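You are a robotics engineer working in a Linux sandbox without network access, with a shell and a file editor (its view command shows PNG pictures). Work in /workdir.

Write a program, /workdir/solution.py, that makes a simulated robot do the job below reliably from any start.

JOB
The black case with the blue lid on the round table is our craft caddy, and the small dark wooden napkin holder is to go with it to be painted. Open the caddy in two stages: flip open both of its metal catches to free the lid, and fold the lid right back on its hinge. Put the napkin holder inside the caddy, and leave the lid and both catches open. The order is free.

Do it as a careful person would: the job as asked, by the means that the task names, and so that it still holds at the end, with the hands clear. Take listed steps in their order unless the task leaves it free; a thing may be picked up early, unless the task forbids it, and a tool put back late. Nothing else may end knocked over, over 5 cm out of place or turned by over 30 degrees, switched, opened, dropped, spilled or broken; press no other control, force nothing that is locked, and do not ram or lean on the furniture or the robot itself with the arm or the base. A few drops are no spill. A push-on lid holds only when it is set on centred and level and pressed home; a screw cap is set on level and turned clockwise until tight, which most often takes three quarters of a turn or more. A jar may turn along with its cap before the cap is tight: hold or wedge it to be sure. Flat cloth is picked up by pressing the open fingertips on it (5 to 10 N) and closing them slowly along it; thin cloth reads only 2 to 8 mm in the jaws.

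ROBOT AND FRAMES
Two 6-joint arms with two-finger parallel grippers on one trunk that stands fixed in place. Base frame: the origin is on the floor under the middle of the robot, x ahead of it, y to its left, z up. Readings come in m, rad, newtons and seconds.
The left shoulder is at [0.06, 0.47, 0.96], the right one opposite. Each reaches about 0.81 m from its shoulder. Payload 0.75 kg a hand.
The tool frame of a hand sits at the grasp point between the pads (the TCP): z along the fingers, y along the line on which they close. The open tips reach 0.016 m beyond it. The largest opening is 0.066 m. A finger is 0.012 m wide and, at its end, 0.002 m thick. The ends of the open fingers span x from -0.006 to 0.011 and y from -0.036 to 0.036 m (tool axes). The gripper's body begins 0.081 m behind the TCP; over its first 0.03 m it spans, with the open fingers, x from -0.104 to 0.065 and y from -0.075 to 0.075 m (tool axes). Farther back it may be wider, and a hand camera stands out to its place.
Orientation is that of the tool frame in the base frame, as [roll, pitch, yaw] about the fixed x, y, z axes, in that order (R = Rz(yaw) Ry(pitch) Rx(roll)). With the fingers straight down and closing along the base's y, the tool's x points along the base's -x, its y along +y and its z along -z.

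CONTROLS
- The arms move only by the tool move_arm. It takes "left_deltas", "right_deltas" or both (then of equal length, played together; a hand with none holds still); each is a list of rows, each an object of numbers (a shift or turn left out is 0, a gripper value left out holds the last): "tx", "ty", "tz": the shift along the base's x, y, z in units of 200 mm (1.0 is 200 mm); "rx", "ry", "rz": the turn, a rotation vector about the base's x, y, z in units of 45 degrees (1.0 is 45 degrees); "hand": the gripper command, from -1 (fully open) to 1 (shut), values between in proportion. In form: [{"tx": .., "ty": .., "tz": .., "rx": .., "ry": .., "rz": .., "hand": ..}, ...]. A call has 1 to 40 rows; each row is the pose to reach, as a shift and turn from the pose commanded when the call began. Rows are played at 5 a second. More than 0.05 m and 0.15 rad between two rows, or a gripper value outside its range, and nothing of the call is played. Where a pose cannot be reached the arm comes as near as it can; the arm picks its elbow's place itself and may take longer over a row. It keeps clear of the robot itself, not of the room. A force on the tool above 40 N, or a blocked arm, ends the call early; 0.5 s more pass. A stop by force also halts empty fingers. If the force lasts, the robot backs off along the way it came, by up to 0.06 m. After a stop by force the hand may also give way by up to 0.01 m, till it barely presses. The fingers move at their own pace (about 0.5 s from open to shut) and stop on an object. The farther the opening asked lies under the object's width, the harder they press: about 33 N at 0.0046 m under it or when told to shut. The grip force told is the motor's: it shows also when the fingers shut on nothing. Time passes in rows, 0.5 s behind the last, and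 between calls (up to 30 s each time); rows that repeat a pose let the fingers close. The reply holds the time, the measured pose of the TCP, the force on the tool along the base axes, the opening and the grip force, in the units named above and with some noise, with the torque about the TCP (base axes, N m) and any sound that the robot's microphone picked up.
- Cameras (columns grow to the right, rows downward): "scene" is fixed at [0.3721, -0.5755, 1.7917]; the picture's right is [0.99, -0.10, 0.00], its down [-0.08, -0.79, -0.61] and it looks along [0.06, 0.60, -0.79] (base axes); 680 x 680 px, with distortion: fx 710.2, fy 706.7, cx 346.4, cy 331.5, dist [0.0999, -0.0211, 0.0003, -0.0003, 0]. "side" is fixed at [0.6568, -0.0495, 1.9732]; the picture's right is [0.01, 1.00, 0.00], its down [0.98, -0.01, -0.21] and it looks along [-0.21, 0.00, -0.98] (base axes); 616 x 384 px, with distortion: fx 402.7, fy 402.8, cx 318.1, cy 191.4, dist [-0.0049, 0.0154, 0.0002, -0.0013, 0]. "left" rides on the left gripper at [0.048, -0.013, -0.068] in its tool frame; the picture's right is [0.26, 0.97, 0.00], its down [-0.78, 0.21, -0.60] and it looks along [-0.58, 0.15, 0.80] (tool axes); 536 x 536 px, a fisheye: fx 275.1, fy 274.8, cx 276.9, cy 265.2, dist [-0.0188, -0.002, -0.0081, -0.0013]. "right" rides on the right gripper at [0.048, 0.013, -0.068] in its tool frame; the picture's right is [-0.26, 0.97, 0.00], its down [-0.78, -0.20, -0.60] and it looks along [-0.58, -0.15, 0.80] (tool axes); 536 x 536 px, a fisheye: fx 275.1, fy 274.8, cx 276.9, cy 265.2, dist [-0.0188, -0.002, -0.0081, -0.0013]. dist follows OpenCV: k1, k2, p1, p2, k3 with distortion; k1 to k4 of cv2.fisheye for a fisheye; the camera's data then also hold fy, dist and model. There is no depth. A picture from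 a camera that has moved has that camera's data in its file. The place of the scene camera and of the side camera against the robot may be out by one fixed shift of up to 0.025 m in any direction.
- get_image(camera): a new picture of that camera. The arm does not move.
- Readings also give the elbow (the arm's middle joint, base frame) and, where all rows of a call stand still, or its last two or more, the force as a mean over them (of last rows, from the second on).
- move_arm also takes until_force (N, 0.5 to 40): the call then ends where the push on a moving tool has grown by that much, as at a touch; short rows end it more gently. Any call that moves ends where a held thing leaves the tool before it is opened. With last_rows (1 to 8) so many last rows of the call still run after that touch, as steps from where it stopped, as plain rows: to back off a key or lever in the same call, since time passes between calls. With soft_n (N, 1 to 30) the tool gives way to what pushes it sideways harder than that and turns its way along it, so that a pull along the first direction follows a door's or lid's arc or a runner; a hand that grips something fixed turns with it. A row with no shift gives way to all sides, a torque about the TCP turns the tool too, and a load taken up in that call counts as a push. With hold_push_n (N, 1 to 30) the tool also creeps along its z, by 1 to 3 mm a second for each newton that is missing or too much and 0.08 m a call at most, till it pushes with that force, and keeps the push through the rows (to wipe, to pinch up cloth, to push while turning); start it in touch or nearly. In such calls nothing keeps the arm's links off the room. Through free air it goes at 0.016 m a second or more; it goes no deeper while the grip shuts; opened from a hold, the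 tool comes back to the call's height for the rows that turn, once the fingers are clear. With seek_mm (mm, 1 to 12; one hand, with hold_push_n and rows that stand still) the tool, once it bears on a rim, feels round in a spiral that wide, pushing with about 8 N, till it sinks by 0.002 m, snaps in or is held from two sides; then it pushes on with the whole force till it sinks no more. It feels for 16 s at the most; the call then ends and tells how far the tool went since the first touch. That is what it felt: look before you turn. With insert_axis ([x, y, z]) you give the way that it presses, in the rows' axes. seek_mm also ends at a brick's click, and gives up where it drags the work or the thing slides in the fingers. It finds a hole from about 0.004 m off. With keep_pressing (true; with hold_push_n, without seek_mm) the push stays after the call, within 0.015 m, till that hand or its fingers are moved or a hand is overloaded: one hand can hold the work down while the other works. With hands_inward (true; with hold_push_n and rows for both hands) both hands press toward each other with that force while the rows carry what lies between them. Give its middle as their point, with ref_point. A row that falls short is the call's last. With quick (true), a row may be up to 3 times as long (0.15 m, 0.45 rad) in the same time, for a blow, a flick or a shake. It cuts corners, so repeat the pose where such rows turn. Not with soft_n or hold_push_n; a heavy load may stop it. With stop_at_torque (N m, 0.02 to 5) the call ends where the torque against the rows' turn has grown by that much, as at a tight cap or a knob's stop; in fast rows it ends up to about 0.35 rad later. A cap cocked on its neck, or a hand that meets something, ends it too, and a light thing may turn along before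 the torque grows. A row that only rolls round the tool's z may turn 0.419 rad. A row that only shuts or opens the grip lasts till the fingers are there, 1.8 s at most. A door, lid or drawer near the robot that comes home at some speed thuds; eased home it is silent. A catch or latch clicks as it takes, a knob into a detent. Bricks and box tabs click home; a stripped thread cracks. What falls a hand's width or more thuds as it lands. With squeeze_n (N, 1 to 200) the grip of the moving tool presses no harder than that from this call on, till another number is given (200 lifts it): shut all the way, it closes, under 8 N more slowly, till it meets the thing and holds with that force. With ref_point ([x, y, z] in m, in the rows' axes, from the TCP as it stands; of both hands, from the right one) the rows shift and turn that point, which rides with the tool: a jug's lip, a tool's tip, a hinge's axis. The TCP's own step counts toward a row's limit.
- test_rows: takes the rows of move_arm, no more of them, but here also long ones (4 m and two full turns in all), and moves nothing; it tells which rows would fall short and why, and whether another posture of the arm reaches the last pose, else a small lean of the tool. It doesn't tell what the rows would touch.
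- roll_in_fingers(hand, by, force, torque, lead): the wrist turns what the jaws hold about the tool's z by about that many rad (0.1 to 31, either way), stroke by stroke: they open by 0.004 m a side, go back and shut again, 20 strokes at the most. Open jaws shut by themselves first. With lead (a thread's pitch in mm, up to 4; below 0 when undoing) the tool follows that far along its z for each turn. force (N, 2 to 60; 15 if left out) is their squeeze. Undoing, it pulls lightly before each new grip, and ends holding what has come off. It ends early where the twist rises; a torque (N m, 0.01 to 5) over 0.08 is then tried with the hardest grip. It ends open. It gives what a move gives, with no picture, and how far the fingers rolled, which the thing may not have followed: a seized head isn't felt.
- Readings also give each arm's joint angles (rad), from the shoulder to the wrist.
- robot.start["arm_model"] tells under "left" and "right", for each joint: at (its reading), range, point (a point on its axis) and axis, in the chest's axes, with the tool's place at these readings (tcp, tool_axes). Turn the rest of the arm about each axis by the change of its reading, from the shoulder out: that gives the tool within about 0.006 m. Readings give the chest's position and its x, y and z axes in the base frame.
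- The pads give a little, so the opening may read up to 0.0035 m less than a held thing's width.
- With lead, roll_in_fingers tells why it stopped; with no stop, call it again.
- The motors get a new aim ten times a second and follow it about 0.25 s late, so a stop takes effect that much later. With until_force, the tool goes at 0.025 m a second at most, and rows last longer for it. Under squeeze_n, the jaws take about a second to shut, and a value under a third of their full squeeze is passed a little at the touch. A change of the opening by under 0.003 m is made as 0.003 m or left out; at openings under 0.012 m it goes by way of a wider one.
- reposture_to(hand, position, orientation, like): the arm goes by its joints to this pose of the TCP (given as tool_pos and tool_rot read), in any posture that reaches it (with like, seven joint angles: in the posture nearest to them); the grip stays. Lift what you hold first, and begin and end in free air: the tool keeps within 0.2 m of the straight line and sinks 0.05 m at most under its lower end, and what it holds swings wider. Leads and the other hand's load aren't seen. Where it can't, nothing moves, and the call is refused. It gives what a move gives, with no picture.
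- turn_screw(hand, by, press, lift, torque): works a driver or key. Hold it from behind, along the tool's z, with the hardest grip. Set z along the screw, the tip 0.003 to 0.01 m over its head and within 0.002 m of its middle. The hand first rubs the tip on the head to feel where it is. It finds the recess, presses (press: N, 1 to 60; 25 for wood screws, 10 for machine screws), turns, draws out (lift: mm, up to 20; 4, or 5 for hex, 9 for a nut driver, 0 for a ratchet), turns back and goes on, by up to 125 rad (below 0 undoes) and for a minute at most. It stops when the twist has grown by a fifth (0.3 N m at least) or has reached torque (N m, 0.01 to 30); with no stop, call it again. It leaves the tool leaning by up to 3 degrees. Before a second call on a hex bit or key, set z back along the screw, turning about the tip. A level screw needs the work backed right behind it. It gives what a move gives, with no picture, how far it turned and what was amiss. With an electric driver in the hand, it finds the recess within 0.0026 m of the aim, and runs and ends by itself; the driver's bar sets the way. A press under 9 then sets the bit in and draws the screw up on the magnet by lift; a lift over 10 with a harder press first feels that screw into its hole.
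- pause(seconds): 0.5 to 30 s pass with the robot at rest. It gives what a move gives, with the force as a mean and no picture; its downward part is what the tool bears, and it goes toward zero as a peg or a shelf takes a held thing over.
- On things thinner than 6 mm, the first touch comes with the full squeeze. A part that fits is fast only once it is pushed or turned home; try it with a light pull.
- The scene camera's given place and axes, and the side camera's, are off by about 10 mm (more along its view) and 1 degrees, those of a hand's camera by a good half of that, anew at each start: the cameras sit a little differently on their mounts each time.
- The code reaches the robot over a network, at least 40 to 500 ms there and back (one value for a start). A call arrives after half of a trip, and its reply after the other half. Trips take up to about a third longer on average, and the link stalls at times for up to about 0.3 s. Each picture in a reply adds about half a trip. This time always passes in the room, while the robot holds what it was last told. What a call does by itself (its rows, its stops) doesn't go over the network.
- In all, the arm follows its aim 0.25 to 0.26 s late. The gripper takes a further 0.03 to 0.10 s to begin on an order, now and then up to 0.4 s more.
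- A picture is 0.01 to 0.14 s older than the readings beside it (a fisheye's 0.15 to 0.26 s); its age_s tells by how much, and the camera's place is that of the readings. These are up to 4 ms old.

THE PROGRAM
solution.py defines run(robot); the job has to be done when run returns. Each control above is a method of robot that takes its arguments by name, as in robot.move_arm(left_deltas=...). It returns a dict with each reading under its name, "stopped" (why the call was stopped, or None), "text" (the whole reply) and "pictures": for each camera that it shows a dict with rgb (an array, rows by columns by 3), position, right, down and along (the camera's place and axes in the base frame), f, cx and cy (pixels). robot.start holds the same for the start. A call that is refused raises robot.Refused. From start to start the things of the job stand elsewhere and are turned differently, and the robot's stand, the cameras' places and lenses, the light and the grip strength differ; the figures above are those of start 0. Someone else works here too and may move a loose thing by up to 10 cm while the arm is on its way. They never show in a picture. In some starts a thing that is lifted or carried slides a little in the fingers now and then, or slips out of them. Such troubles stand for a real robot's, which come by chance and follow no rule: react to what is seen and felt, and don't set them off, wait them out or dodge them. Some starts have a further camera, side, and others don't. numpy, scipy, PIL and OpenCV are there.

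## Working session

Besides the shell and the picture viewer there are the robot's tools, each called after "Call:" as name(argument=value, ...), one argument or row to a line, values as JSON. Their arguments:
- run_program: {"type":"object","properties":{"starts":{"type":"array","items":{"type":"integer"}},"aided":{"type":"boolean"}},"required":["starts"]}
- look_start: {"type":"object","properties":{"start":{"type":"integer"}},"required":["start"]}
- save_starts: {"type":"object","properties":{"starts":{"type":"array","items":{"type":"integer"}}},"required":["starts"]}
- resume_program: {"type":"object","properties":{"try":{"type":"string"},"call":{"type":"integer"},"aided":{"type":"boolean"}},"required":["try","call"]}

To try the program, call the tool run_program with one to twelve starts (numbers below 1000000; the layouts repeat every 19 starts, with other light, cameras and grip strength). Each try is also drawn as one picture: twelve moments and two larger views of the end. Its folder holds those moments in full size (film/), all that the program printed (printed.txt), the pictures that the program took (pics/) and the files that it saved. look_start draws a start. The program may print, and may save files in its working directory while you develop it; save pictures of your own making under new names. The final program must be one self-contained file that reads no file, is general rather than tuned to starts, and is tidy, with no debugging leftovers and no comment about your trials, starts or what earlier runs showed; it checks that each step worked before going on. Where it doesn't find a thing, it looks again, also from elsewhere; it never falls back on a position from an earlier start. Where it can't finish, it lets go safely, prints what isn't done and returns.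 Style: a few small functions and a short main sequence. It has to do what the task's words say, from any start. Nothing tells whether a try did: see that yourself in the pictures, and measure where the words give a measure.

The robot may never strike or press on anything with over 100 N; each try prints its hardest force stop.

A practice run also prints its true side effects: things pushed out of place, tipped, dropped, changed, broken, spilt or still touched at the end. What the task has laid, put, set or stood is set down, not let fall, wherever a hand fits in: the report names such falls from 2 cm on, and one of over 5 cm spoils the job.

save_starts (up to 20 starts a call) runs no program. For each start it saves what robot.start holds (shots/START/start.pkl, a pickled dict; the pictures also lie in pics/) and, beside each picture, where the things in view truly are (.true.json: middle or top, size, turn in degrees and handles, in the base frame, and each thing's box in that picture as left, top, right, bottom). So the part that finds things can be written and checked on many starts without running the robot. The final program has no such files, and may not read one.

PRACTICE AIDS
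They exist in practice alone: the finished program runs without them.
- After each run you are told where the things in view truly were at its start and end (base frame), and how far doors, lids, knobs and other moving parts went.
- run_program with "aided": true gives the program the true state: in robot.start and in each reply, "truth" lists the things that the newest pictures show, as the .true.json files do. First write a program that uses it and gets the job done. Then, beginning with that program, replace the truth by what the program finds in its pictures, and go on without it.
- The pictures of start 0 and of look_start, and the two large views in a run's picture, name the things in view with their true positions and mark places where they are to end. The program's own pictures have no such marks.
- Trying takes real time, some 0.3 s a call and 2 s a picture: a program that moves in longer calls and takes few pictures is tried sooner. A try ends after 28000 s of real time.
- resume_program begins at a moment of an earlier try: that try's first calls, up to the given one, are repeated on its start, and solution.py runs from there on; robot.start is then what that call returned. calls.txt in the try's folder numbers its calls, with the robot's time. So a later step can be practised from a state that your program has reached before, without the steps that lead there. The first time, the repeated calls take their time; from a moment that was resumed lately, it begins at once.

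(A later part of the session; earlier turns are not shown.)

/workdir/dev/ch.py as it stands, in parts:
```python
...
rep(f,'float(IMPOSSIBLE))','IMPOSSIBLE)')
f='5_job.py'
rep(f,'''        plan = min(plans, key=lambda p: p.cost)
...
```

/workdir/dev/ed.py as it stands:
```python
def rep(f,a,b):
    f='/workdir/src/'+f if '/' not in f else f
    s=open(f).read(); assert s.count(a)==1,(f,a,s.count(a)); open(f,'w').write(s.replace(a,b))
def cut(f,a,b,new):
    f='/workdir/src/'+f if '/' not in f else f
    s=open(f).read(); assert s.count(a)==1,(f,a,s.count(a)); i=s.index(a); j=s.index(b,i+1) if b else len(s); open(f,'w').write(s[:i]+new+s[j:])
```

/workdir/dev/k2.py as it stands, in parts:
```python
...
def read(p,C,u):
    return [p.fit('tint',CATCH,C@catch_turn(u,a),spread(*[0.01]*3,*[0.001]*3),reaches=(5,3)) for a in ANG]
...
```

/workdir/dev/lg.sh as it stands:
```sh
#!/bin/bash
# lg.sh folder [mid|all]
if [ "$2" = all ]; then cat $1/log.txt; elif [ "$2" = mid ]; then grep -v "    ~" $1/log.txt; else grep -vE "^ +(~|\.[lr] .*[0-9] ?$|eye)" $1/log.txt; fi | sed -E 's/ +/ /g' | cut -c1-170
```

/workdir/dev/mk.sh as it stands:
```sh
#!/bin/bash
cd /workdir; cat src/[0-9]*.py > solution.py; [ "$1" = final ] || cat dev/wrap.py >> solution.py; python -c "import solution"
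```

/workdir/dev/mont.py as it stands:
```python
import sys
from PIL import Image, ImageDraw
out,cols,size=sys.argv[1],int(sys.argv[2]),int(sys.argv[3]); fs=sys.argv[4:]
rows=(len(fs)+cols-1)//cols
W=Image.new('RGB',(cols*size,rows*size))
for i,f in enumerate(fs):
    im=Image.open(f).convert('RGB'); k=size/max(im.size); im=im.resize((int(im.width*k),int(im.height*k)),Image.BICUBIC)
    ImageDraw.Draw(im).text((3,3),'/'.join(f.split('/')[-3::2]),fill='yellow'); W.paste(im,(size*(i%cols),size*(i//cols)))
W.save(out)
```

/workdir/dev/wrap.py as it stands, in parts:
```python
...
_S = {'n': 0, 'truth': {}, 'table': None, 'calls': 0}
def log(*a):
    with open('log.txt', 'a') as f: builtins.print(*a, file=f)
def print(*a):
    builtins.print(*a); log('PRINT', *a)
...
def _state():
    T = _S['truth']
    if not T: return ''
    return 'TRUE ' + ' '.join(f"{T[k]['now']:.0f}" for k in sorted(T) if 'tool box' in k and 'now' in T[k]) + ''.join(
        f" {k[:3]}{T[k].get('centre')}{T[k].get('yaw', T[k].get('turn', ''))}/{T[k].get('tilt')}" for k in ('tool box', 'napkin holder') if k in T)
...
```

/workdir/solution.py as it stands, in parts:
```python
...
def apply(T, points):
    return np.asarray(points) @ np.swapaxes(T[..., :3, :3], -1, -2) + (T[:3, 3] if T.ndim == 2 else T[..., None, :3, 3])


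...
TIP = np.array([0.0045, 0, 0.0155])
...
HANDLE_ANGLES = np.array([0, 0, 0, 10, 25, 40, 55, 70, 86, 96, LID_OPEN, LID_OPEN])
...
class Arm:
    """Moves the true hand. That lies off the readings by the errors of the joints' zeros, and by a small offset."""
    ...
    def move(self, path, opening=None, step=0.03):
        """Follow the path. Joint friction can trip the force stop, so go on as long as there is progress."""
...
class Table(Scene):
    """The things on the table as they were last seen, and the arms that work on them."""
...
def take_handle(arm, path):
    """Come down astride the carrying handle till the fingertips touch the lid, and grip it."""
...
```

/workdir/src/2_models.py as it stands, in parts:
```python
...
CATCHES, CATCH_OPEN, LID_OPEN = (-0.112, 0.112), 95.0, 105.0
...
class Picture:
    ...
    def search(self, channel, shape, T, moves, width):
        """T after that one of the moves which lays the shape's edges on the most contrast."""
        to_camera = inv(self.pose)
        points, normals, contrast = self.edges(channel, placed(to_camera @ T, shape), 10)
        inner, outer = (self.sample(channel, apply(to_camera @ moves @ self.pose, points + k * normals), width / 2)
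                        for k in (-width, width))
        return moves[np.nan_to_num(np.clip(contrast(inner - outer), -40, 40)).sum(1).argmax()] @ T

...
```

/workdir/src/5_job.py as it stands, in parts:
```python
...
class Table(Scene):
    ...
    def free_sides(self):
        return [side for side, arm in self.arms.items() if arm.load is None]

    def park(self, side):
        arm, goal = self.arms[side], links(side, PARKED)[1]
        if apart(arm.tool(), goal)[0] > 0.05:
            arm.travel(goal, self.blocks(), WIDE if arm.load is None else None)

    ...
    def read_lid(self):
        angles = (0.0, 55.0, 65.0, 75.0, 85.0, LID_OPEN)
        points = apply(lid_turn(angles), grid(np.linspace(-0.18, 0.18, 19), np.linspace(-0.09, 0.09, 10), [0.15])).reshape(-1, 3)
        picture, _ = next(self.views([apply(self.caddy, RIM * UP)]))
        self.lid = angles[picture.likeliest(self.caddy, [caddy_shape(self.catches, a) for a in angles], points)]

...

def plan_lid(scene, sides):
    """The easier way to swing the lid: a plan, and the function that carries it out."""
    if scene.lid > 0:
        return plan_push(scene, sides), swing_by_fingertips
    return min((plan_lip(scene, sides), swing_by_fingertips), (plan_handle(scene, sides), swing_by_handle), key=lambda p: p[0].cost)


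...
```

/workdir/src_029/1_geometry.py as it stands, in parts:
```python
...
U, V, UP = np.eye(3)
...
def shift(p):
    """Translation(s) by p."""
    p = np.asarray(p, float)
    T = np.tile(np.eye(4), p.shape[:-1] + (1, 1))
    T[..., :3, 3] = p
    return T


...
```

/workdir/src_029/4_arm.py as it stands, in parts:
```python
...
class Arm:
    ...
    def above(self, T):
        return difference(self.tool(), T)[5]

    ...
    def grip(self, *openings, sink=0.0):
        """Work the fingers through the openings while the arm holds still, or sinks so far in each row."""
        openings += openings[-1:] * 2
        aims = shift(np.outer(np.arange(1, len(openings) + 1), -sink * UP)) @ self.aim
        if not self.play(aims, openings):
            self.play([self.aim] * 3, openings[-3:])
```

```bash
cd /workdir && dev/lg.sh runs/034_start93 all | grep -v "^ pick " | awk '/== fold_catch #158/,/== fold_catch #172/'; echo; dev/lg.sh runs/034_start93 all | awk '/== fold_catch #70/,/== open_lid/'; dev/lg.sh runs/034_start93 all | awk '/== swing_by_handle/,/ lid /'
```

```text
== fold_catch #158 -0.112
 plan a catch left cost 4.7 z [-0.81 0.24 -0.54] d0.590
 ~route l legs 2 gap min -4 ends -4 104
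 .l #159 n25 tip[ -63 -144 242] F[ 18 -16 4] w66.0 d0.538 
 ~err [-1 3 -1] [ 0.3 -0.1 -0.1 -0.2 -0.1 0.1] [ 0.3 -0.2 -0.3 -0.1 0.1 0.2]
 register l #161 m0.80 new[3 5 2][ 0.1 -0.1 0.2] z[ 0.2 0.1 -0.1 -2.5 0.3 3.5]
 .l #162 n5 tip[-110 -88 197] F[-22 22 -6] w0.0 d0.589 
 ~err [-1 -4 -5] [ 0.4 -0.4 0.4 -0. -0.3 -0.1] [ 0.2 0. 0.3 0.1 0.3 -0. ]
 .l #163 n2 tip[-110 -90 199] F[ 1 1 -8] w0.0 d0.590 
 ~err [-2 -2 -2] [ 0.3 -0.3 0.5 0.1 -0.4 -0.1] [ 0.1 0.2 0.2 -0. 0.2 -0. ]
 .l #164 n2 tip[-109 -90 204] F[ 26 -24 4] w0.0 d0.590 
 ~err [-2 -2 2] [ 0.2 -0.1 0.4 0.1 -0.2 -0.1] [ 0. 0. 0.3 -0. 0.4 -0.1]
 .l #165 n2 tip[-111 -91 194] F[ 7 -8 7] w0.0 d0.587 
 ~err [-1 0 -7] [ 0. -0.2 0.3 0.1 -0.1 -0.2] [-0.1 0.1 0.3 -0.1 0.3 -0.1]
 .l #166 n2 tip[-111 -91 194] F[-22 19 -4] w0.0 d0.588 
 ~err [-1 0 -7] [ 0. -0.3 0.9 0.3 -0.4 -0.5] [-0.1 0. 0.9 -0.2 0.6 -0.4]
 .l #167 n4 tip[-115 -114 190] F[ 22 -21 3] w0.0 d0.570 
 ~err [ 3 2 11] [ 0. -0.3 1.4 0.2 -0.6 -0.3] [-0.1 -0. 0.5 -0.2 0.4 -0.2]
 .l #168 n6 tip[ -66 -140 254] F[ 19 -17 4] w0.0 d0.545 
 ~err [ 2 0 10] [ 0. -0.3 1.4 0.2 -0.6 -0.3] [-0.1 -0. 0.5 -0.2 0.4 -0.2]
 .l #169 n2 tip[ -64 -140 249] F[ 17 -16 4] w0.0 d0.543 
 ~err [ 1 -1 5] [ 0. -0.3 0.8 0.3 -0.3 -0.4] [-0.1 -0.1 -0.1 -0.2 0.1 -0.2]
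 .l #170 n3 tip[ -63 -139 248] F[ 18 -17 4] w65.9 d0.542 
 track m0.83 (0.568,-0.027,-169) away 40 TRUE 95 95 105 too[0.574, -0.02, 0.891]-169.0/0 nap[0.574, -0.018, 0.871]26.0/0
PRINT Setback: a catch isn't right open.
 track m0.83 (0.568,-0.027,-169) away 40 TRUE 95 95 105 too[0.574, -0.02, 0.891]-169.0/0 nap[0.574, -0.018, 0.871]26.0/0
== fold_catch #172 -0.112

== fold_catch #70 0.112
 plan a catch left cost 0.2 z [ 0. 0.14 -0.99] d0.509
 ~route l legs 1 gap min 66 ends 76 82
 .l #71 n37 tip[ 112 -133 267] F[ 10 -12 7] w66.0 d0.511 
 ~err [ 0 -1 0] [ 0.1 -0.1 0.1 0. -0.3 -0.1] [ 0.1 0.2 0.2 -0. 0.1 0.2]
 register l #73 m0.80 new[3 0 1][ 0.2 -0.5 0.1] z[ 0.2 0.1 0. -2.6 0.2 3.5]
 .l #74 n4 tip[110 -92 197] F[2 0 7] w0.0 d0.492 
 ~err [2 1 0] [ 0. 0.1 -0.1 0. -0.1 0. ] [ 0. 0. -0.1 -0. -0.1 0.1]
 .l #75 n2 tip[111 -91 197] F[ 10 -11 4] w0.0 d0.492 
 ~err [ 1 0 -1] [ 0.2 0.2 -0.2 -0. 0. 0.2] [-0.1 0.1 -0.1 -0.1 -0.2 -0.1]
 .l #76 n5 tip[ 112 -112 174] F[ 10 -13 4] w0.0 d0.464 
 ~err [ 0 0 -1] [ 0.2 0.2 -0.2 -0.1 0. 0.3] [-0.2 0. -0.2 -0.1 -0.2 -0.2]
 .l #77 n13 tip[ 112 -124 178] F[ 1 -2 6] w0.0 d0.457 
 ~err [0 0 3] [ 0.2 0.2 -0.2 -0.1 0. 0.3] [-0.2 0. -0.2 -0.1 -0.2 -0.2]
 .l #78 n12 tip[ 111 -162 101] F[ 2 -1 29] w0.0 d0.386 
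 ~err [ 1 -1 12] [ 0.2 0.2 -0.2 -0.1 0. 0.3] [-0.2 0. -0.2 -0.1 -0.2 -0.2]
 .l #79 n8 tip[ 115 -135 269] F[-10 11 -11] w0.0 d0.507 
 ~err [-3 1 2] [ 0.2 0.2 -0.2 -0.1 0. 0.3] [-0.2 0. -0.2 -0.1 -0.2 -0.2]
 .l #80 n3 tip[ 115 -135 269] F[-8 11 -9] w65.9 d0.507 
 track m0.59 (0.444,0.054,-172) away 146 TRUE 95 95 -0 too[0.449, 0.061, 0.891]-172.0/0 nap[0.59, 0.242, 0.867]179.0/0
 register l #82 m0.84 new[0 0 0][ 0.2 -0.5 0.2] z[ 0.1 0.1 0. -2.5 0.2 3.4]
 catches [95.0, 22.0]
== open_lid #82 0
== swing_by_handle #103
 .r #104 n3 tip[ 56 5 210] F[-17 -19 -6] w50.0 d0.570 
 ~err [-2 -1 -3] [-0.1 -0.1 0.2 0.2 -0.2 0.1] [-0. 0.1 0.4 0.1 0.3 0.3]
 .r #105 n2 tip[ 53 3 215] F[-19 -21 -10] w50.0 d0.573 
 ~err [0 2 2] [-0. -0.2 0.6 0. -0.2 0.3] [-0.1 -0.1 -0. -0. 0.4 0. ]
 .r #106 n2 tip[ 52 5 215] F[20 25 8] w50.0 d0.573 
 ~err [1 0 2] [ 0. -0. 0.2 0. -0.1 0.2] [-0.1 0.1 0.3 -0.1 0.5 0.1]
 .r #107 n2 tip[ 53 5 212] F[18 19 6] w50.0 d0.572 
 ~err [ 1 0 -1] [-0. 0.1 -0.2 0.1 0.1 0.1] [-0.1 -0. -0. 0.1 0.3 -0. ]
 .r #108 n6 tip[ 28 -3 186] F[-19 -18 -2] w50.0 d0.580 
 ~err [0 1 6] [-0.1 0.3 -0.4 0.2 0.3 0.1] [-0.1 -0.2 -0.3 0. 0.1 0. ]
 pressed 4 above 3.4 tip[ 28 -3 186] F[-19 -18 -2];
 .r #109 n3 tip[ 26 -2 184] F[-13 -11 0] w22.1 d0.580 
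 .r #110 n18 tip[ 30 156 239] F[-1 0 10] w22.0 d0.454 
 ~err [0 0 4] [-0.1 0.3 -0.4 0.2 0.3 0.1] [-0.1 -0.2 -0.3 0. 0.1 0. ]
 .r #111 n3 tip[ 27 160 232] F[2 0 6] w44.8 d0.454 
 .r #112 n9 tip[ 58 232 205] F[17 2 -6] w45.0 d0.426 
 ~err [-2 -1 -3] [-0.1 0.3 -0.4 0.2 0.3 0.1] [-0.1 -0.2 -0.3 0. 0.1 0. ]
 ~route r legs 3 gap min 39 ends 39 263
 .r #113 n5 tip[ 51 255 205] F[-15 2 2] w45.0 d0.435 
 ~err [ 0 -1 -1] [-0.1 0.3 -0.4 0.2 0.3 0.1] [-0.1 -0.2 -0.3 0. 0.1 0. ]
 .r #114 n33 tip[366 400 458] F[ 2 3 -10] w66.0 d0.524 
 ~err [-4 2 3] [-0.1 0.2 -0.4 -0.2 0.2 0.2] [-0. -0.2 -0.3 0.4 -0.1 0.1]
 lid 105.0 TRUE 95 95 105 too[0.574, -0.02, 0.891]-169.0/0 nap[0.59, 0.242, 0.867]179.0/0
```

```bash
cd /workdir/dev && ./py mont.py /tmp/m.png 3 600 ../runs/035_start81/pics/137_scene.png ../runs/035_start81/pics/138_side.png ../runs/035_start81/pics/139_right.png; cd ..; dev/lg.sh runs/034_start81 all | awk '/== swing_by_handle/,/ lid /'
```

```text
== swing_by_handle #105
 .r #106 n3 tip[ 54 4 211] F[-11 -19 -6] w50.0 d0.574 
 ~err [-1 0 -2] [-0.1 0.1 -0.2 -0. 0. -0.1] [ 0.1 0.1 0.2 0. -0. 0.1]
 .r #107 n6 tip[ 31 -4 188] F[-13 -20 0] w50.0 d0.578 
 ~err [-3 2 6] [-0. 0.1 -0.2 -0. 0. 0. ] [ 0.1 0.1 0.1 0. -0. -0. ]
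 pressed 4 above 4.6 tip[ 31 -4 188] F[-13 -20 0];
 .r #108 n3 tip[ 29 -3 185] F[-12 -18 0] w22.1 d0.579 
 .r #109 n18 tip[ 30 157 247] F[ 4 2 12] w21.4 d0.392 
 ~err [ 1 -2 12] [-0. 0.1 -0.2 -0. 0. 0. ] [ 0.1 0.1 0.1 0. -0. -0. ]
 > heard: click
 .r #110 n3 tip[ 30 158 238] F[1 0 5] w45.6 d0.389 
 .r #111 n10 tip[ 51 232 206] F[13 5 -6] w45.6 d0.351 
 ~err [ 0 2 -2] [-0. 0.1 -0.2 -0. 0. 0. ] [ 0.1 0.1 0.1 0. -0. -0. ]
 ~route r legs 2 gap min 40 ends 40 282
 .r #112 n5 tip[ 58 254 204] F[13 4 -7] w45.6 d0.342 
 ~err [ 1 0 -2] [-0. 0.1 -0.2 -0. 0. 0. ] [ 0.1 0.1 0.1 0. -0. -0. ]
 .r #113 n33 tip[257 485 456] F[ 2 -2 -9] w66.0 d0.520 
 ~err [ 0 -1 1] [-0. 0.3 -0.2 0.1 0.1 -0. ] [ 0.1 -0.1 0.1 -0.1 0.1 0. ]
 lid 0.0 TRUE 95 95 -0 too[0.496, 0.018, 0.891]-172.0/0 nap[0.48, 0.302, 0.867]37.0/0
== swing_by_handle #134
 .r #135 n3 tip[ 54 4 214] F[-11 -17 -5] w50.0 d0.555 
 ~err [-1 1 1] [-0.1 0.1 -0.1 0.1 0.1 -0.1] [ 0.1 -0. 0. 0. -0.2 0.1]
 .r #136 n6 tip[ 27 -3 187] F[-13 -16 -2] w50.0 d0.563 
 ~err [0 2 6] [ 0. -0. 0.1 -0. -0.1 0.1] [ 0. -0.2 -0.2 -0.1 -0. -0.1]
 pressed 4 above 4.3 tip[ 27 -3 187] F[-13 -16 -2];
 .r #137 n3 tip[ 26 -2 184] F[-6 -8 3] w22.1 d0.565 
 .r #138 n18 tip[ 30 156 243] F[-1 0 10] w22.1 d0.408 
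 ~err [-1 0 7] [ 0. -0. 0.1 -0. -0.1 0.1] [ 0. -0.2 -0.2 -0.1 -0. -0.1]
 .r #139 n3 tip[ 28 158 238] F[ 1 -1 5] w44.5 d0.408 
 .r #140 n10 tip[ 55 231 209] F[13 3 -5] w44.9 d0.375 
 ~err [0 1 1] [ 0. -0. 0.1 -0. -0.1 0.1] [ 0. -0.2 -0.2 -0.1 -0. -0.1]
 ~route r legs 3 gap min 38 ends 38 266
 .r #141 n5 tip[ 67 251 208] F[15 3 -6] w44.9 d0.365 
 ~err [-1 1 0] [ 0. -0. 0.1 -0. -0.1 0.1] [ 0. -0.2 -0.2 -0.1 -0. -0.1]
 .r #142 n33 tip[318 441 458] F[ 2 2 -8] w66.0 d0.522 
 ~err [-1 0 3] [ 0.1 -0. 0.2 0.1 -0.1 -0.1] [-0. -0.1 -0.2 -0.2 0. 0.1]
 lid 105.0 TRUE 95 95 105 too[0.499, 0.022, 0.891]-167.0/0 nap[0.48, 0.302, 0.867]37.0/0
```

View /tmp/m.png

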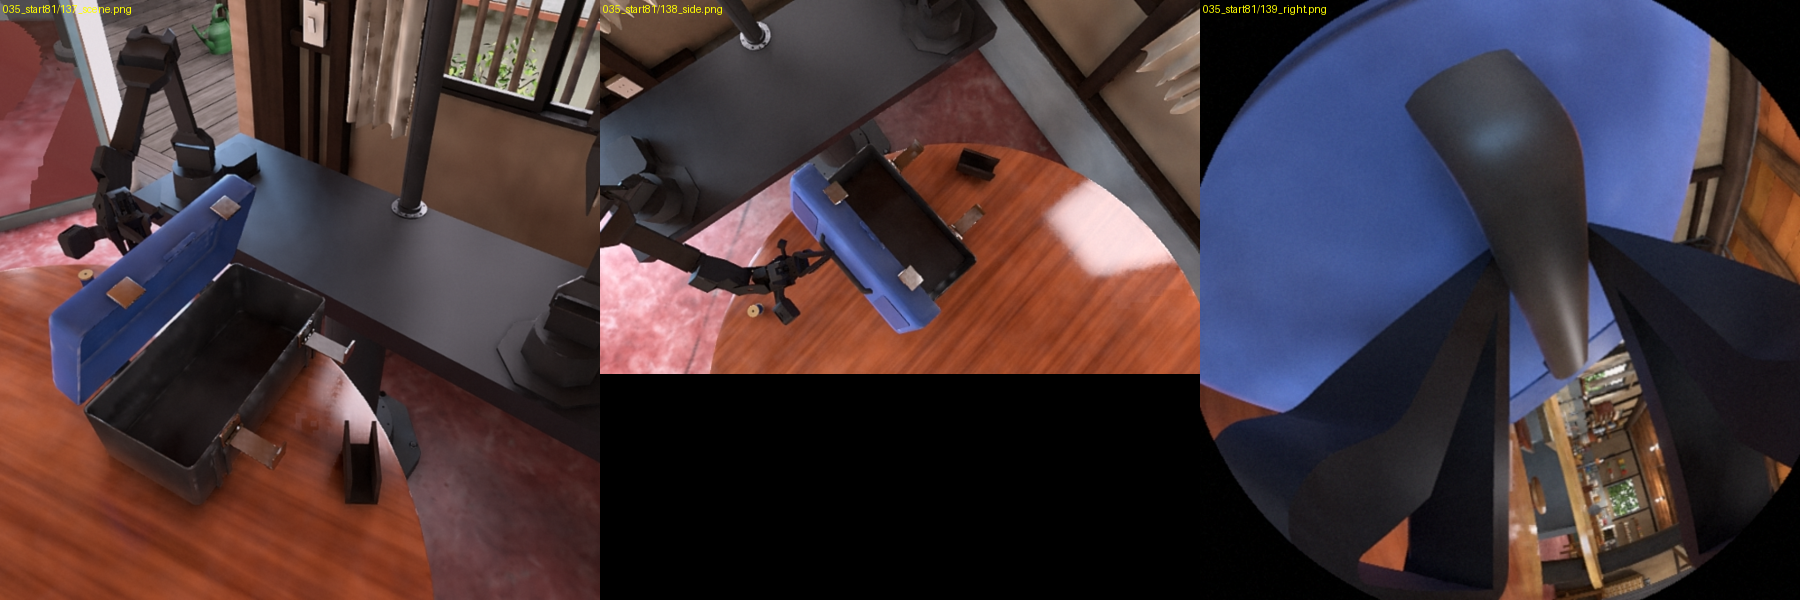

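```bash
cd /workdir && cat > dev/drag.py <<'E'
import glob,re,numpy as np,sys
rows=[]
for f in sorted(glob.glob('/workdir/runs/0[2-9]*/log.txt')):
    if int(f.split('/')[-2][:3])<int(sys.argv[1]): continue
    L=open(f).read().split('\n'); last=None; plan=None
    for i,l in enumerate(L):
        m=re.search(r'TRUE (\S+) (\S+) (\S+) too\[([^]]*)\](\S+)/',l)
        if m: last=m
        if 'plan the lid' in l: plan=l.strip()[13:]
        if l.startswith('== swing_by') and last:
            for k in L[i:]:
                if k.startswith('  lid'):
                    n=re.search(r'TRUE (\S+) (\S+) (\S+) too\[([^]]*)\](\S+)/',k)
                    a,b=[np.array(eval(x.group(4)))[:2] for x in (last,n)]; y=np.radians(float(last.group(5)))
                    d=np.array([[np.cos(y),np.sin(y)],[-np.sin(y),np.cos(y)]])@(b-a)*1000
                    s=int(f.split('start')[1].split('/')[0])
                    rows.append((l[12:16],s%19,s,f.split('/')[-2][:3],re.sub(' +',' ',plan),d.round().astype(int).tolist(),float(n.group(5))-float(last.group(5)),n.group(3)));break
for r in sorted(rows): print(*r)
E
cd dev && ./py drag.py 24; sed -n 108,112p ../runs/034_start81/calls.txt | cut -c1-400
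```

```text
fing 0 57 027 right cost 0.8 z [ 0. 0.99 -0.14] d0.547 [0, 2] 0.0 105
fing 0 57 028 right cost 0.8 z [ 0. 0.99 -0.14] d0.550 [1, 1] 1.0 105
fing 0 76 033 right cost 0.8 z [ 0. 0.99 -0.14] d0.549 [0, 1] 0.0 105
fing 1 77 033 right cost 1.2 z [ 0.17 0.98 -0.14] d0.551 [1, 2] 0.0 105
fing 3 60 027 right cost 1.7 z [ 0. 0.99 -0.14] d0.562 [0, 2] 0.0 105
fing 3 60 028 right cost 1.8 z [ 0. 0.99 -0.14] d0.561 [1, 1] 0.0 105
fing 3 79 033 right cost 1.8 z [ 0. 0.99 -0.14] d0.566 [0, 0] 0.0 105
fing 4 61 027 right cost 0.8 z [ 0. 0.99 -0.14] d0.529 [0, 0] 0.0 105
fing 4 61 028 right cost 0.8 z [ 0. 0.99 -0.14] d0.529 [0, 0] 0.0 105
fing 4 80 034 right cost 0.9 z [ 0. 0.99 -0.14] d0.526 [0, 0] 0.0 105
fing 5 62 028 left cost 4.1 z [ 0.17 0.98 -0.14] d0.558 [-1, 4] 0.0 105
fing 5 100 034 left cost 1.6 z [ 0. 1. -0.] d0.534 [0, -2] 0.0 105
fing 6 44 027 right cost 2.0 z [ 0.17 0.98 -0.14] d0.558 [0, 4] 0.0 105
fing 6 63 028 right cost 1.9 z [ 0.17 0.98 -0.14] d0.556 [0, 4] 1.0 105
fing 6 82 034 right cost 2.0 z [ 0.17 0.98 -0.14] d0.558 [0, 1] 0.0 105
fing 8 65 029 right cost 1.4 z [ 0. 0.99 -0.14] d0.560 [0, 0] 0.0 105
fing 10 67 029 right cost 0.9 z [ 0. 0.99 -0.14] d0.541 [0, -1] 0.0 105
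fing 12 69 029 right cost 1.9 z [ 0. 0.99 -0.14] d0.570 [0, -1] 0.0 105
fing 15 53 027 right cost 3.3 z [ 0. 0.99 -0.14] d0.583 [0, 1] 0.0 105
fing 15 72 029 right cost 3.3 z [ 0. 0.99 -0.14] d0.582 [-1, 0] 0.0 105
fing 17 74 033 left cost 3.7 z [-0.17 0.98 -0.14] d0.583 [0, 0] 0.0 105
hand 2 40 026 right cost 1.0 z [-0.64 0. -0.77] d0.545 [5, 6] 1.0 105
hand 2 78 033 right cost 0.8 z [-0.64 0. -0.77] d0.538 [1, 1] 0.0 105
hand 2 78 034 right cost 0.8 z [-0.64 0. -0.77] d0.524 [1, 1] 0.0 105
hand 2 97 034 right cost 1.0 z [-0.64 -0. -0.77] d0.545 [1, 0] 1.0 105
hand 5 81 034 right cost 1.9 z [-0.64 -0.16 -0.75] d0.562 [7, 11] 1.0 105
hand 5 81 034 right cost 3.1 z [-0.64 -0.16 -0.75] d0.577 [7, 22] 4.0 -0
hand 5 100 034 right cost 2.9 z [-0.64 -0.16 -0.75] d0.576 [6, 19] 2.0 69
hand 7 26 025 right cost 0.7 z [-0.53 0. -0.85] d0.525 [2, 4] 0.0 105
hand 7 45 027 right cost 0.7 z [-0.53 -0. -0.85] d0.522 [0, 1] 0.0 105
hand 7 64 028 right cost 0.7 z [-0.53 0. -0.85] d0.521 [1, 1] 0.0 105
hand 9 66 033 right cost 0.2 z [-0.41 0. -0.91] d0.515 [0, 1] 1.0 105
hand 11 30 025 right cost 1.0 z [-0.41 0. -0.91] d0.552 [1, 1] 0.0 105
hand 11 68 029 right cost 0.7 z [-0.53 0. -0.85] d0.535 [1, 1] 0.0 105
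hand 13 70 029 left cost 3.4 z [ 0.53 -0. -0.85] d0.573 [-1, 1] 0.0 105
hand 14 14 025 left cost 0.5 z [ 0.53 -0.18 -0.83] d0.532 [-1, 5] 0.0 105
hand 14 71 029 left cost 0.5 z [ 0.53 -0.18 -0.83] d0.534 [-2, 8] 0.0 105
hand 16 35 026 right cost 0.3 z [-0.53 0. -0.85] d0.513 [3, 8] 0.0 105
hand 16 73 033 right cost 0.3 z [-0.53 0. -0.85] d0.521 [1, 2] 0.0 105
hand 17 36 026 right cost 2.8 z [-0.64 -0.16 -0.75] d0.578 [7, 29] 2.0 -0
hand 17 36 026 right cost 2.8 z [-0.64 -0.16 -0.75] d0.579 [6, 34] 3.0 -0
hand 17 36 026 right cost 2.9 z [-0.64 -0.16 -0.75] d0.579 [7, 27] 2.0 -0
hand 17 36 026 right cost 2.9 z [-0.64 -0.16 -0.75] d0.580 [5, 20] 1.0 67
hand 17 36 027 right cost 2.6 z [-0.64 -0.16 -0.75] d0.575 [3, 17] 1.0 70
hand 17 36 027 right cost 2.7 z [-0.64 -0.16 -0.75] d0.577 [3, 21] 3.0 -0
hand 17 36 028 right cost 2.1 z [-0.64 -0.16 -0.75] d0.568 [4, 6] 1.0 105
hand 17 74 034 right cost 3.1 z [-0.64 -0.16 -0.75] d0.582 [5, 8] 2.0 105
hand 17 93 034 right cost 2.6 z [-0.64 -0.16 -0.75] d0.576 [6, 12] 2.0 105
hand 18 37 026 right cost 1.6 z [-0.53 0. -0.85] d0.565 [2, 3] 0.0 105
hand 18 56 027 right cost 1.1 z [-0.53 0. -0.85] d0.553 [3, 1] 0.0 105
hand 18 56 028 right cost 2.1 z [-0.53 0. -0.85] d0.573 [-1, 1] 0.0 105
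hand 18 75 033 right cost 1.9 z [-0.53 0. -0.85] d0.570 [1, 1] 0.0 105
lip  0 38 026 right cost 0.8 z [ 0. 0.99 -0.14] d0.551 [1, 9] 0.0 105
lip  1 20 025 right cost 0.7 z [ 0.17 0.98 -0.14] d0.547 [1, 4] 1.0 105
lip  3 41 026 right cost 1.6 z [ 0. 0.99 -0.14] d0.560 [0, -1] 0.0 105
lip  4 23 025 right cost 1.0 z [ 0. 0.99 -0.14] d0.529 [1, 1] 0.0 105
lip  4 42 026 right cost 0.8 z [ 0. 0.99 -0.14] d0.525 [0, 0] 0.0 105
lip  5 24 025 left cost 3.3 z [ 0.17 0.98 -0.14] d0.557 [0, 0] 0.0 105
lip  5 24 025 left cost 3.6 z [ 0.17 0.98 -0.14] d0.564 [0, 4] -1.0 -0
lip  5 43 026 left cost 5.2 z [ 0.34 0.93 -0.14] d0.567 [0, 2] 0.0 105
lip  6 25 025 right cost 1.4 z [ 0.17 0.98 -0.14] d0.554 [0, 3] 0.0 105
lip  8 27 025 right cost 1.2 z [ 0. 0.99 -0.14] d0.556 [-1, 0] 0.0 105
lip  10 29 025 right cost 1.2 z [ 0. 0.99 -0.14] d0.550 [1, 0] 0.0 105
lip  12 31 025 right cost 1.4 z [ 0. 0.99 -0.14] d0.561 [-1, -1] 0.0 105
lip  13 32 026 left cost 4.0 z [ 0.34 0.93 -0.14] d0.578 [0, 0] 0.0 105
lip  15 34 026 right cost 2.8 z [ 0. 0.99 -0.14] d0.575 [0, 9] 0.0 105
108 237.3 s move_arm
109 241.9 s move_arm
110 243.6 s move_arm
111 246.6 s move_arm
112 248.7 s move_arm
```

```bash
cd /workdir/dev && cat >> wrap.py <<'E'
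def _dump():
    t = _S['table']
    arms = {s: {k: v for k, v in vars(a).items() if k not in ('robot', 'reply')} for s, a in t.arms.items()}
    pickle.dump(({k: v for k, v in vars(t).items() if k not in ('robot', 'arms')}, arms), open(f"state{_S['calls']-1:03d}.pkl", 'wb'))
def _dumping(name):
    f = globals()[name]
    @functools.wraps(f)
    def g(*a, **k):
        _dump(); return f(*a, **k)
    globals()[name] = g
for _n in 'open_catch release_catch fold_catch open_lid swing_by_fingertips swing_by_handle stow_holder deliver check_catches'.split(): _dumping(_n)
def _restore(robot, blob):
    t = Table.__new__(Table); d, arms = pickle.loads(blob); vars(t).update(d); t.robot, t.arms = robot, {}
    for s, v in arms.items():
        a = Arm.__new__(Arm); vars(a).update(v); a.robot, a.reply = robot, robot.start; t.arms[s] = a
    _S['table'] = t
    return t
E
cat > res.sh <<'E'
#!/bin/bash
# res.sh folder call body.py : build a resume program; body defines go(table)
cd /workdir; dev/mk.sh; cat $3 >> solution.py
python - >> solution.py <<P
import base64
print("import base64\n_BLOB = base64.b64decode(%r)" % base64.b64encode(open("$1/state%03d.pkl" % $2,'rb').read()))
print("def _run(robot):\n    _S['calls'] += $2\n    go(_restore(robot, _BLOB))")
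P
python -c "import solution"
E
chmod +x res.sh; cd ..; dev/mk.sh; cat >> solution.py <<'E'
class _Stop(BaseException): pass
def swing_by_handle(arm, path):
    _dump(); log('== swing', _S['calls'] - 1)
    take_handle(arm, path)
    for T, a in zip(path[3:-3], HANDLE_ANGLES[3:]):
        arm.move([T], step=0.012)
        arm.robot.get_image(camera='scene')
        log('   step', a, (1000 * apply(inv(_S['table'].caddy) @ T, TIP)).round(), _state())
    raise _Stop
_run2 = _run
def _run(robot):
    try: _run2(robot)
    except _Stop: pass
E
```

```text
(no output)
```

Call:
run_program(
  starts=[81,36],
  aided=true,
)

```text
start 81: the program ran to its end; ended at 239 s after 106 calls; force stops 0; side effects: tool box was pushed out of place; picture: runs/036_start81/film.png
truly, at the start (base frame, m): left catch of the tool box middle [0.622, 0.175, 0.987], turned to -0.0 degrees (shut 0.0, open 95.0); right catch of the tool box middle [0.399, 0.158, 0.987], turned to -0.0 degrees (shut 0.0, open 95.0); tool box lid middle [0.519, 0.056, 0.997], turned to -0.0 degrees (shut 0.0, open 105.0); napkin holder middle [0.48, 0.302, 0.867], turned 37.0 degrees; tool box middle [0.519, 0.055, 0.891], turned -176.0 degrees; blue reel of thread middle [0.464, -0.4, 0.85], turned 90.0 degrees
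truly, at the end (base frame, m): left catch of the tool box middle [0.556, 0.154, 0.93], turned to 95.0 degrees (shut 0.0, open 95.0); right catch of the tool box middle [0.339, 0.096, 0.93], turned to 95.0 degrees (shut 0.0, open 95.0); tool box lid middle [0.49, -0.033, 0.997], turned to -0.0 degrees (shut 0.0, open 105.0); napkin holder middle [0.48, 0.302, 0.867], turned 37.0 degrees; tool box middle [0.49, -0.034, 0.891], turned -165.0 degrees; blue reel of thread middle [0.464, -0.4, 0.85], turned 90.0 degrees
truly, parts that move: left catch of the tool box turns from 0 (shut) to 95 (open) degrees: -0 at the start, -0 to 95 on the way, 95 at the end; right catch of the tool box turns from 0 (shut) to 95 (open) degrees: -0 at the start, -0 to 95 on the way, 95 at the end; tool box lid turns from 0 (shut) to 105 (open) degrees: -0 at the start, -0 to 28.4 on the way, -0 at the end

start 36: the program ran to its end; ended at 310 s after 138 calls; force stops 0; side effects: none; picture: runs/036_start36/film.png
truly, at the start (base frame, m): left catch of the tool box middle [0.684, 0.144, 0.987], turned to -0.0 degrees (shut 0.0, open 95.0); right catch of the tool box middle [0.462, 0.111, 0.987], turned to -0.0 degrees (shut 0.0, open 95.0); tool box lid middle [0.589, 0.018, 0.997], turned to -0.0 degrees (shut 0.0, open 105.0); napkin holder middle [0.491, 0.253, 0.867], turned 178.0 degrees; tool box middle [0.589, 0.017, 0.891], turned -172.0 degrees; blue reel of thread middle [0.5, -0.429, 0.85], turned 90.0 degrees; table window left curtain middle [0.603, 0.716, 1.288], slid to 0.0 (shut 0.0, open 0.2)
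truly, at the end (base frame, m): left catch of the tool box middle [0.685, 0.188, 0.93], turned to 95.0 degrees (shut 0.0, open 95.0); right catch of the tool box middle [0.461, 0.198, 0.93], turned to 95.0 degrees (shut 0.0, open 95.0); tool box lid middle [0.559, -0.146, 1.047], turned to 105.0 degrees (shut 0.0, open 105.0); napkin holder middle [0.639, 0.025, 0.871], turned 163.0 degrees; tool box middle [0.566, 0.029, 0.891], turned 178.0 degrees; table window left curtain middle [0.603, 0.716, 1.288], slid to 0.0 (shut 0.0, open 0.2)
truly, parts that move: left catch of the tool box turns from 0 (shut) to 95 (open) degrees: -0 at the start, -0 to 95 on the way, 95 at the end; right catch of the tool box turns from 0 (shut) to 95 (open) degrees: -0 at the start, -0 to 95 on the way, 95 at the end; tool box lid turns from 0 (shut) to 105 (open) degrees: -0 at the start, -0 to 105 on the way, 105 at the end; table window left curtain slides from 0 (shut) to 200 (open) mm: 0 at the start, 0 to 0 on the way, 0 at the end
```

```bash
cd /workdir; dev/lg.sh runs/036_start81 all | grep -v "^ pick " | awk '/== open_lid/,0' | tail -48
```

```text
 ~err [ 2 -1 4] [ 0. 0.1 0.1 0. -0.2 -0.1] [ 0. -0.1 0.3 0. 0. 0.2]
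 pressed 4 above 1.8 tip[ 31 2 185] F[ 6 -17 10];
 .l #80 n3 tip[ 31 2 184] F[ 1 -6 3] w22.1 d0.510 
 .l #81 n8 tip[ -3 35 182] F[-16 19 0] w22.1 d0.550 
 ~err [-5 0 -2] [ 0. 0.1 0.1 0. -0.2 -0.1] [ 0. -0.1 0.3 0. 0. 0.2]
 .l #83 n5 tip[ 31 3 182] F[-18 18 0] w22.4 d0.553 
 ~err [-6 -1 -2] [ 0. 0.1 0.1 0. -0.2 -0.1] [ 0. -0.1 0.3 0. 0. 0.2]
 .l #84 n3 tip[ 28 4 185] F[-10 12 -2] w50.0 d0.554 
 .l #85 n4 tip[ 67 -4 232] F[ 2 -2 -8] w50.3 d0.554 
 ~err [-1 0 1] [ 0. 0.1 0.1 0. -0.2 -0.1] [ 0. -0.1 0.3 0. 0. 0.2]
 track m0.71 (0.495,0.029,-175) away 27 TRUE 95 95 -0 too[0.499, 0.037, 0.891]-175.0/0 nap[0.48, 0.302, 0.867]37.0/0
 plan the lid right cost 2.7 z [-0.64 -0.16 -0.75] d0.573
 ~route l legs 2 gap min 62 ends 62 75
 .l #87 n5 tip[ 62 -122 321] F[ 12 -16 9] w50.3 d0.534 
 ~err [-1 0 4] [ 0. 0.1 0.1 0. -0.2 -0.1] [ 0. -0.1 0.3 0. 0. 0.2]
 .l #88 n21 tip[ 178 -458 454] F[ 3 -2 -9] w66.0 d0.519 
 ~err [ 0 1 -1] [-0. 0. -0.1 -0.1 -0.1 -0.2] [-0. -0. 0.2 0.1 0.1 0.1]
 ~route r legs 2 gap min 55 ends 310 55
 .r #89 n25 tip[ 83 11 244] F[ -9 -18 -7] w66.0 d0.563 
 ~err [ 0 1 -3] [ 0. -0.1 0. -0. -0.1 -0.1] [-0. -0. 0. -0. 0.1 0. ]
 register r #91 m0.87 new[ 4 -9 1][-0.4 -0.7 -1.6] z[-0.4 -0.2 0.1 -1.2 0.7 0.9]
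== swing 91
 .r #92 n3 tip[ 54 5 214] F[-12 -19 -5] w50.0 d0.570 
 ~err [-1 -1 1] [ 0. 0. -0. -0. -0. 0.] [0. 0.1 0.1 0. 0. 0.1]
 .r #93 n6 tip[ 30 -4 188] F[-12 -18 -1] w50.0 d0.574 
 ~err [-2 2 7] [ 0.1 0. -0.1 -0. 0.2 0.1] [-0. 0.1 0.2 -0. -0.2 0.1]
 pressed 4 above 4.8 tip[ 30 -4 188] F[-12 -18 -1];
 .r #94 n3 tip[ 27 -3 186] F[-15 -24 1] w22.1 d0.575 
 .r #95 n3 tip[ 31 6 188] F[16 28 -1] w22.1 d0.554 
 ~err [ -3 4 -13] [ 0.1 0. -0.1 -0. 0.2 0.1] [-0. 0.1 0.2 -0. -0.2 0.1]
 step 10.0 [ 28. 10. 201.] TRUE 95 95 0 too[0.497, 0.031, 0.891]-174.0/0 nap[0.48, 0.302, 0.867]37.0/0
 .r #97 n5 tip[ 32 28 204] F[15 24 -4] w21.8 d0.519 
 ~err [ -4 5 -19] [ 0.1 0. -0.1 -0. 0.2 0.1] [-0. 0.1 0.2 -0. -0.2 0.1]
 step 25.0 [ 29. 33. 222.] TRUE 95 95 8 too[0.497, 0.02, 0.891]-174.0/0 nap[0.48, 0.302, 0.867]37.0/0
 .r #99 n6 tip[ 32 57 221] F[16 16 -5] w21.4 d0.483 
 ~err [ -3 4 -17] [ 0.1 0. -0.1 -0. 0.2 0.1] [-0. 0.1 0.2 -0. -0.2 0.1]
 step 40.0 [ 29. 61. 238.] TRUE 95 95 18 too[0.498, 0.007, 0.891]-172.0/0 nap[0.48, 0.302, 0.867]37.0/0
 .r #101 n5 tip[ 31 88 229] F[15 15 -7] w19.7 d0.445 
 ~err [ -2 4 -16] [ 0.1 0. -0.1 -0. 0.2 0.1] [-0. 0.1 0.2 -0. -0.2 0.1]
 step 55.0 [ 30. 92. 245.] TRUE 95 95 24 too[0.497, -0.009, 0.891]-170.0/0 nap[0.48, 0.302, 0.867]37.0/0
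 .r #103 n5 tip[ 31 120 234] F[ 6 8 -2] w17.7 d0.413 
 ~err [ -1 3 -10] [ 0.1 0. -0.1 -0. 0.2 0.1] [-0. 0.1 0.2 -0. -0.2 0.1]
 step 70.0 [ 30. 123. 245.] TRUE 95 95 28 too[0.493, -0.029, 0.891]-165.0/0 nap[0.48, 0.302, 0.867]37.0/0
 > heard: click
 .r #105 n5 tip[ 31 157 235] F[0 1 1] w0.0 d0.388 stopped in row 5 (right hand): the held thing left
 ~err [-1 -1 0] [ 0.1 0. -0.1 -0. 0.2 0.1] [-0. 0.1 0.2 -0. -0.2 0.1]
 step 86.0 [ 31. 156. 235.] TRUE 95 95 -0 too[0.49, -0.034, 0.891]-165.0/0 nap[0.48, 0.302, 0.867]37.0/0
END TRUE 95 95 -0 too[0.49, -0.034, 0.891]-165.0/0 nap[0.48, 0.302, 0.867]37.0/0 cpu 42s
```

```bash
cd /workdir/dev && ./py - <<'E'
from ed import *
cut('5_job.py','def swing_by_handle','def plan_lid','''def swing_by_handle(arm, path):
    """Aim higher by as much as the lid's weight holds the soft arm down. Past upright, the lid is let down on the open fingertips."""
    take_handle(arm, path)
    try:
        ajar = shift(0.01 * UP) @ path[3]
        arm.move([ajar], step=0.012)
        arm.move(shift(np.outer((1, 0.7, 0.25, 0, 0), -arm.above(ajar) * UP)) @ path[4:-3], step=0.012)
    finally:
        arm.grip(0.045)
    arm.move(path[-3:], step=0.012)


''')
E
cat > /tmp/b.py <<'E'
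def go(table):
    plan, swing = plan_lid(table, table.free_sides())
    swing(table.arms[plan.side], plan.path)
    table.lid = LID_OPEN
    table.park(plan.side)
    table.read_lid()
E
ls ../runs/036_start81/*.pkl; ./res.sh /workdir/runs/036_start81 91 /tmp/b.py
```

```text
../runs/036_start81/sag.pkl
../runs/036_start81/state010.pkl
../runs/036_start81/state024.pkl
../runs/036_start81/state036.pkl
../runs/036_start81/state047.pkl
../runs/036_start81/state048.pkl
../runs/036_start81/state059.pkl
../runs/036_start81/state070.pkl
../runs/036_start81/state091.pkl
```

Call:
resume_program(
  try="036_start81",
  call=91,
  aided=true,
)

```text
start 81: the program ran to its end; ended at 246 s after 10 calls; force stops 0; side effects: none; picture: runs/037_start81/film.png
truly, at the start (base frame, m): left catch of the tool box middle [0.622, 0.175, 0.987], turned to -0.0 degrees (shut 0.0, open 95.0); right catch of the tool box middle [0.399, 0.158, 0.987], turned to -0.0 degrees (shut 0.0, open 95.0); tool box lid middle [0.519, 0.056, 0.997], turned to -0.0 degrees (shut 0.0, open 105.0); napkin holder middle [0.48, 0.302, 0.867], turned 37.0 degrees; tool box middle [0.519, 0.055, 0.891], turned -176.0 degrees; blue reel of thread middle [0.464, -0.4, 0.85], turned 90.0 degrees
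truly, at the end (base frame, m): left catch of the tool box middle [0.592, 0.207, 0.93], turned to 95.0 degrees (shut 0.0, open 95.0); right catch of the tool box middle [0.37, 0.185, 0.93], turned to 95.0 degrees (shut 0.0, open 95.0); tool box lid middle [0.514, -0.141, 1.047], turned to 105.0 degrees (shut 0.0, open 105.0); napkin holder middle [0.48, 0.302, 0.867], turned 37.0 degrees; tool box middle [0.497, 0.032, 0.891], turned -174.0 degrees
truly, parts that move: left catch of the tool box turns from 0 (shut) to 95 (open) degrees: -0 at the start, -0 to 95 on the way, 95 at the end; right catch of the tool box turns from 0 (shut) to 95 (open) degrees: -0 at the start, -0 to 95 on the way, 95 at the end; tool box lid turns from 0 (shut) to 105 (open) degrees: -0 at the start, -0 to 105 on the way, 105 at the end
```

```bash
cd /workdir; dev/lg.sh runs/037_start81 all
```

```text
== swing_by_handle #91
 .r #92 n3 tip[ 54 5 214] F[-12 -18 -6] w50.0 d0.569 
 ~err [-1 -1 1] [ 0. 0. -0. -0. -0. 0.] [0. 0.1 0.1 0. 0. 0.1]
 .r #93 n6 tip[ 29 -3 188] F[-14 -18 -1] w50.0 d0.574 
 ~err [-2 1 7] [ 0.1 0. -0.1 -0. 0.1 0.1] [-0. 0.1 0.1 -0. -0.1 0. ]
 pressed 4 above 4.7 tip[ 29 -3 188] F[-14 -18 -1];
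 .r #94 n3 tip[ 28 -2 185] F[-11 -16 0] w22.1 d0.575 
 .r #95 n4 tip[ 30 6 194] F[18 30 -2] w22.1 d0.558 
 ~err [ -2 4 -17] [ 0.1 0. -0.1 -0. 0.1 0.1] [-0. 0.1 0.1 -0. -0.1 0. ]
 .r #96 n18 tip[ 29 159 241] F[1 1 8] w22.1 d0.389 
 ~err [ 2 -3 6] [ 0.1 0. -0.1 -0. 0.1 0.1] [-0. 0.1 0.1 -0. -0.1 0. ]
 .r #97 n3 tip[ 28 160 242] F[-2 -1 2] w44.9 d0.389 
 .r #98 n10 tip[ 49 235 207] F[14 5 -5] w45.2 d0.352 
 ~err [ 1 -1 -1] [ 0.1 0. -0.1 -0. 0.1 0.1] [-0. 0.1 0.1 -0. -0.1 0. ]
 ~route r legs 2 gap min 42 ends 42 278
 .r #99 n5 tip[ 57 258 205] F[13 3 -7] w45.2 d0.344 
 ~err [1 0 0] [ 0.1 0. -0.1 -0. 0.1 0.1] [-0. 0.1 0.1 -0. -0.1 0. ]
 .r #100 n33 tip[259 478 457] F[ 2 0 -9] w66.0 d0.522 
 ~err [-2 1 1] [ 0. 0.1 -0.1 -0.1 0.1 0.1] [ 0. 0. 0.1 -0. -0.1 0. ]
 lid 105.0 TRUE 95 95 105 too[0.497, 0.032, 0.891]-174.0/0 nap[0.48, 0.302, 0.867]37.0/0
END TRUE 95 95 105 too[0.497, 0.032, 0.891]-174.0/0 nap[0.48, 0.302, 0.867]37.0/0 cpu 1s
```

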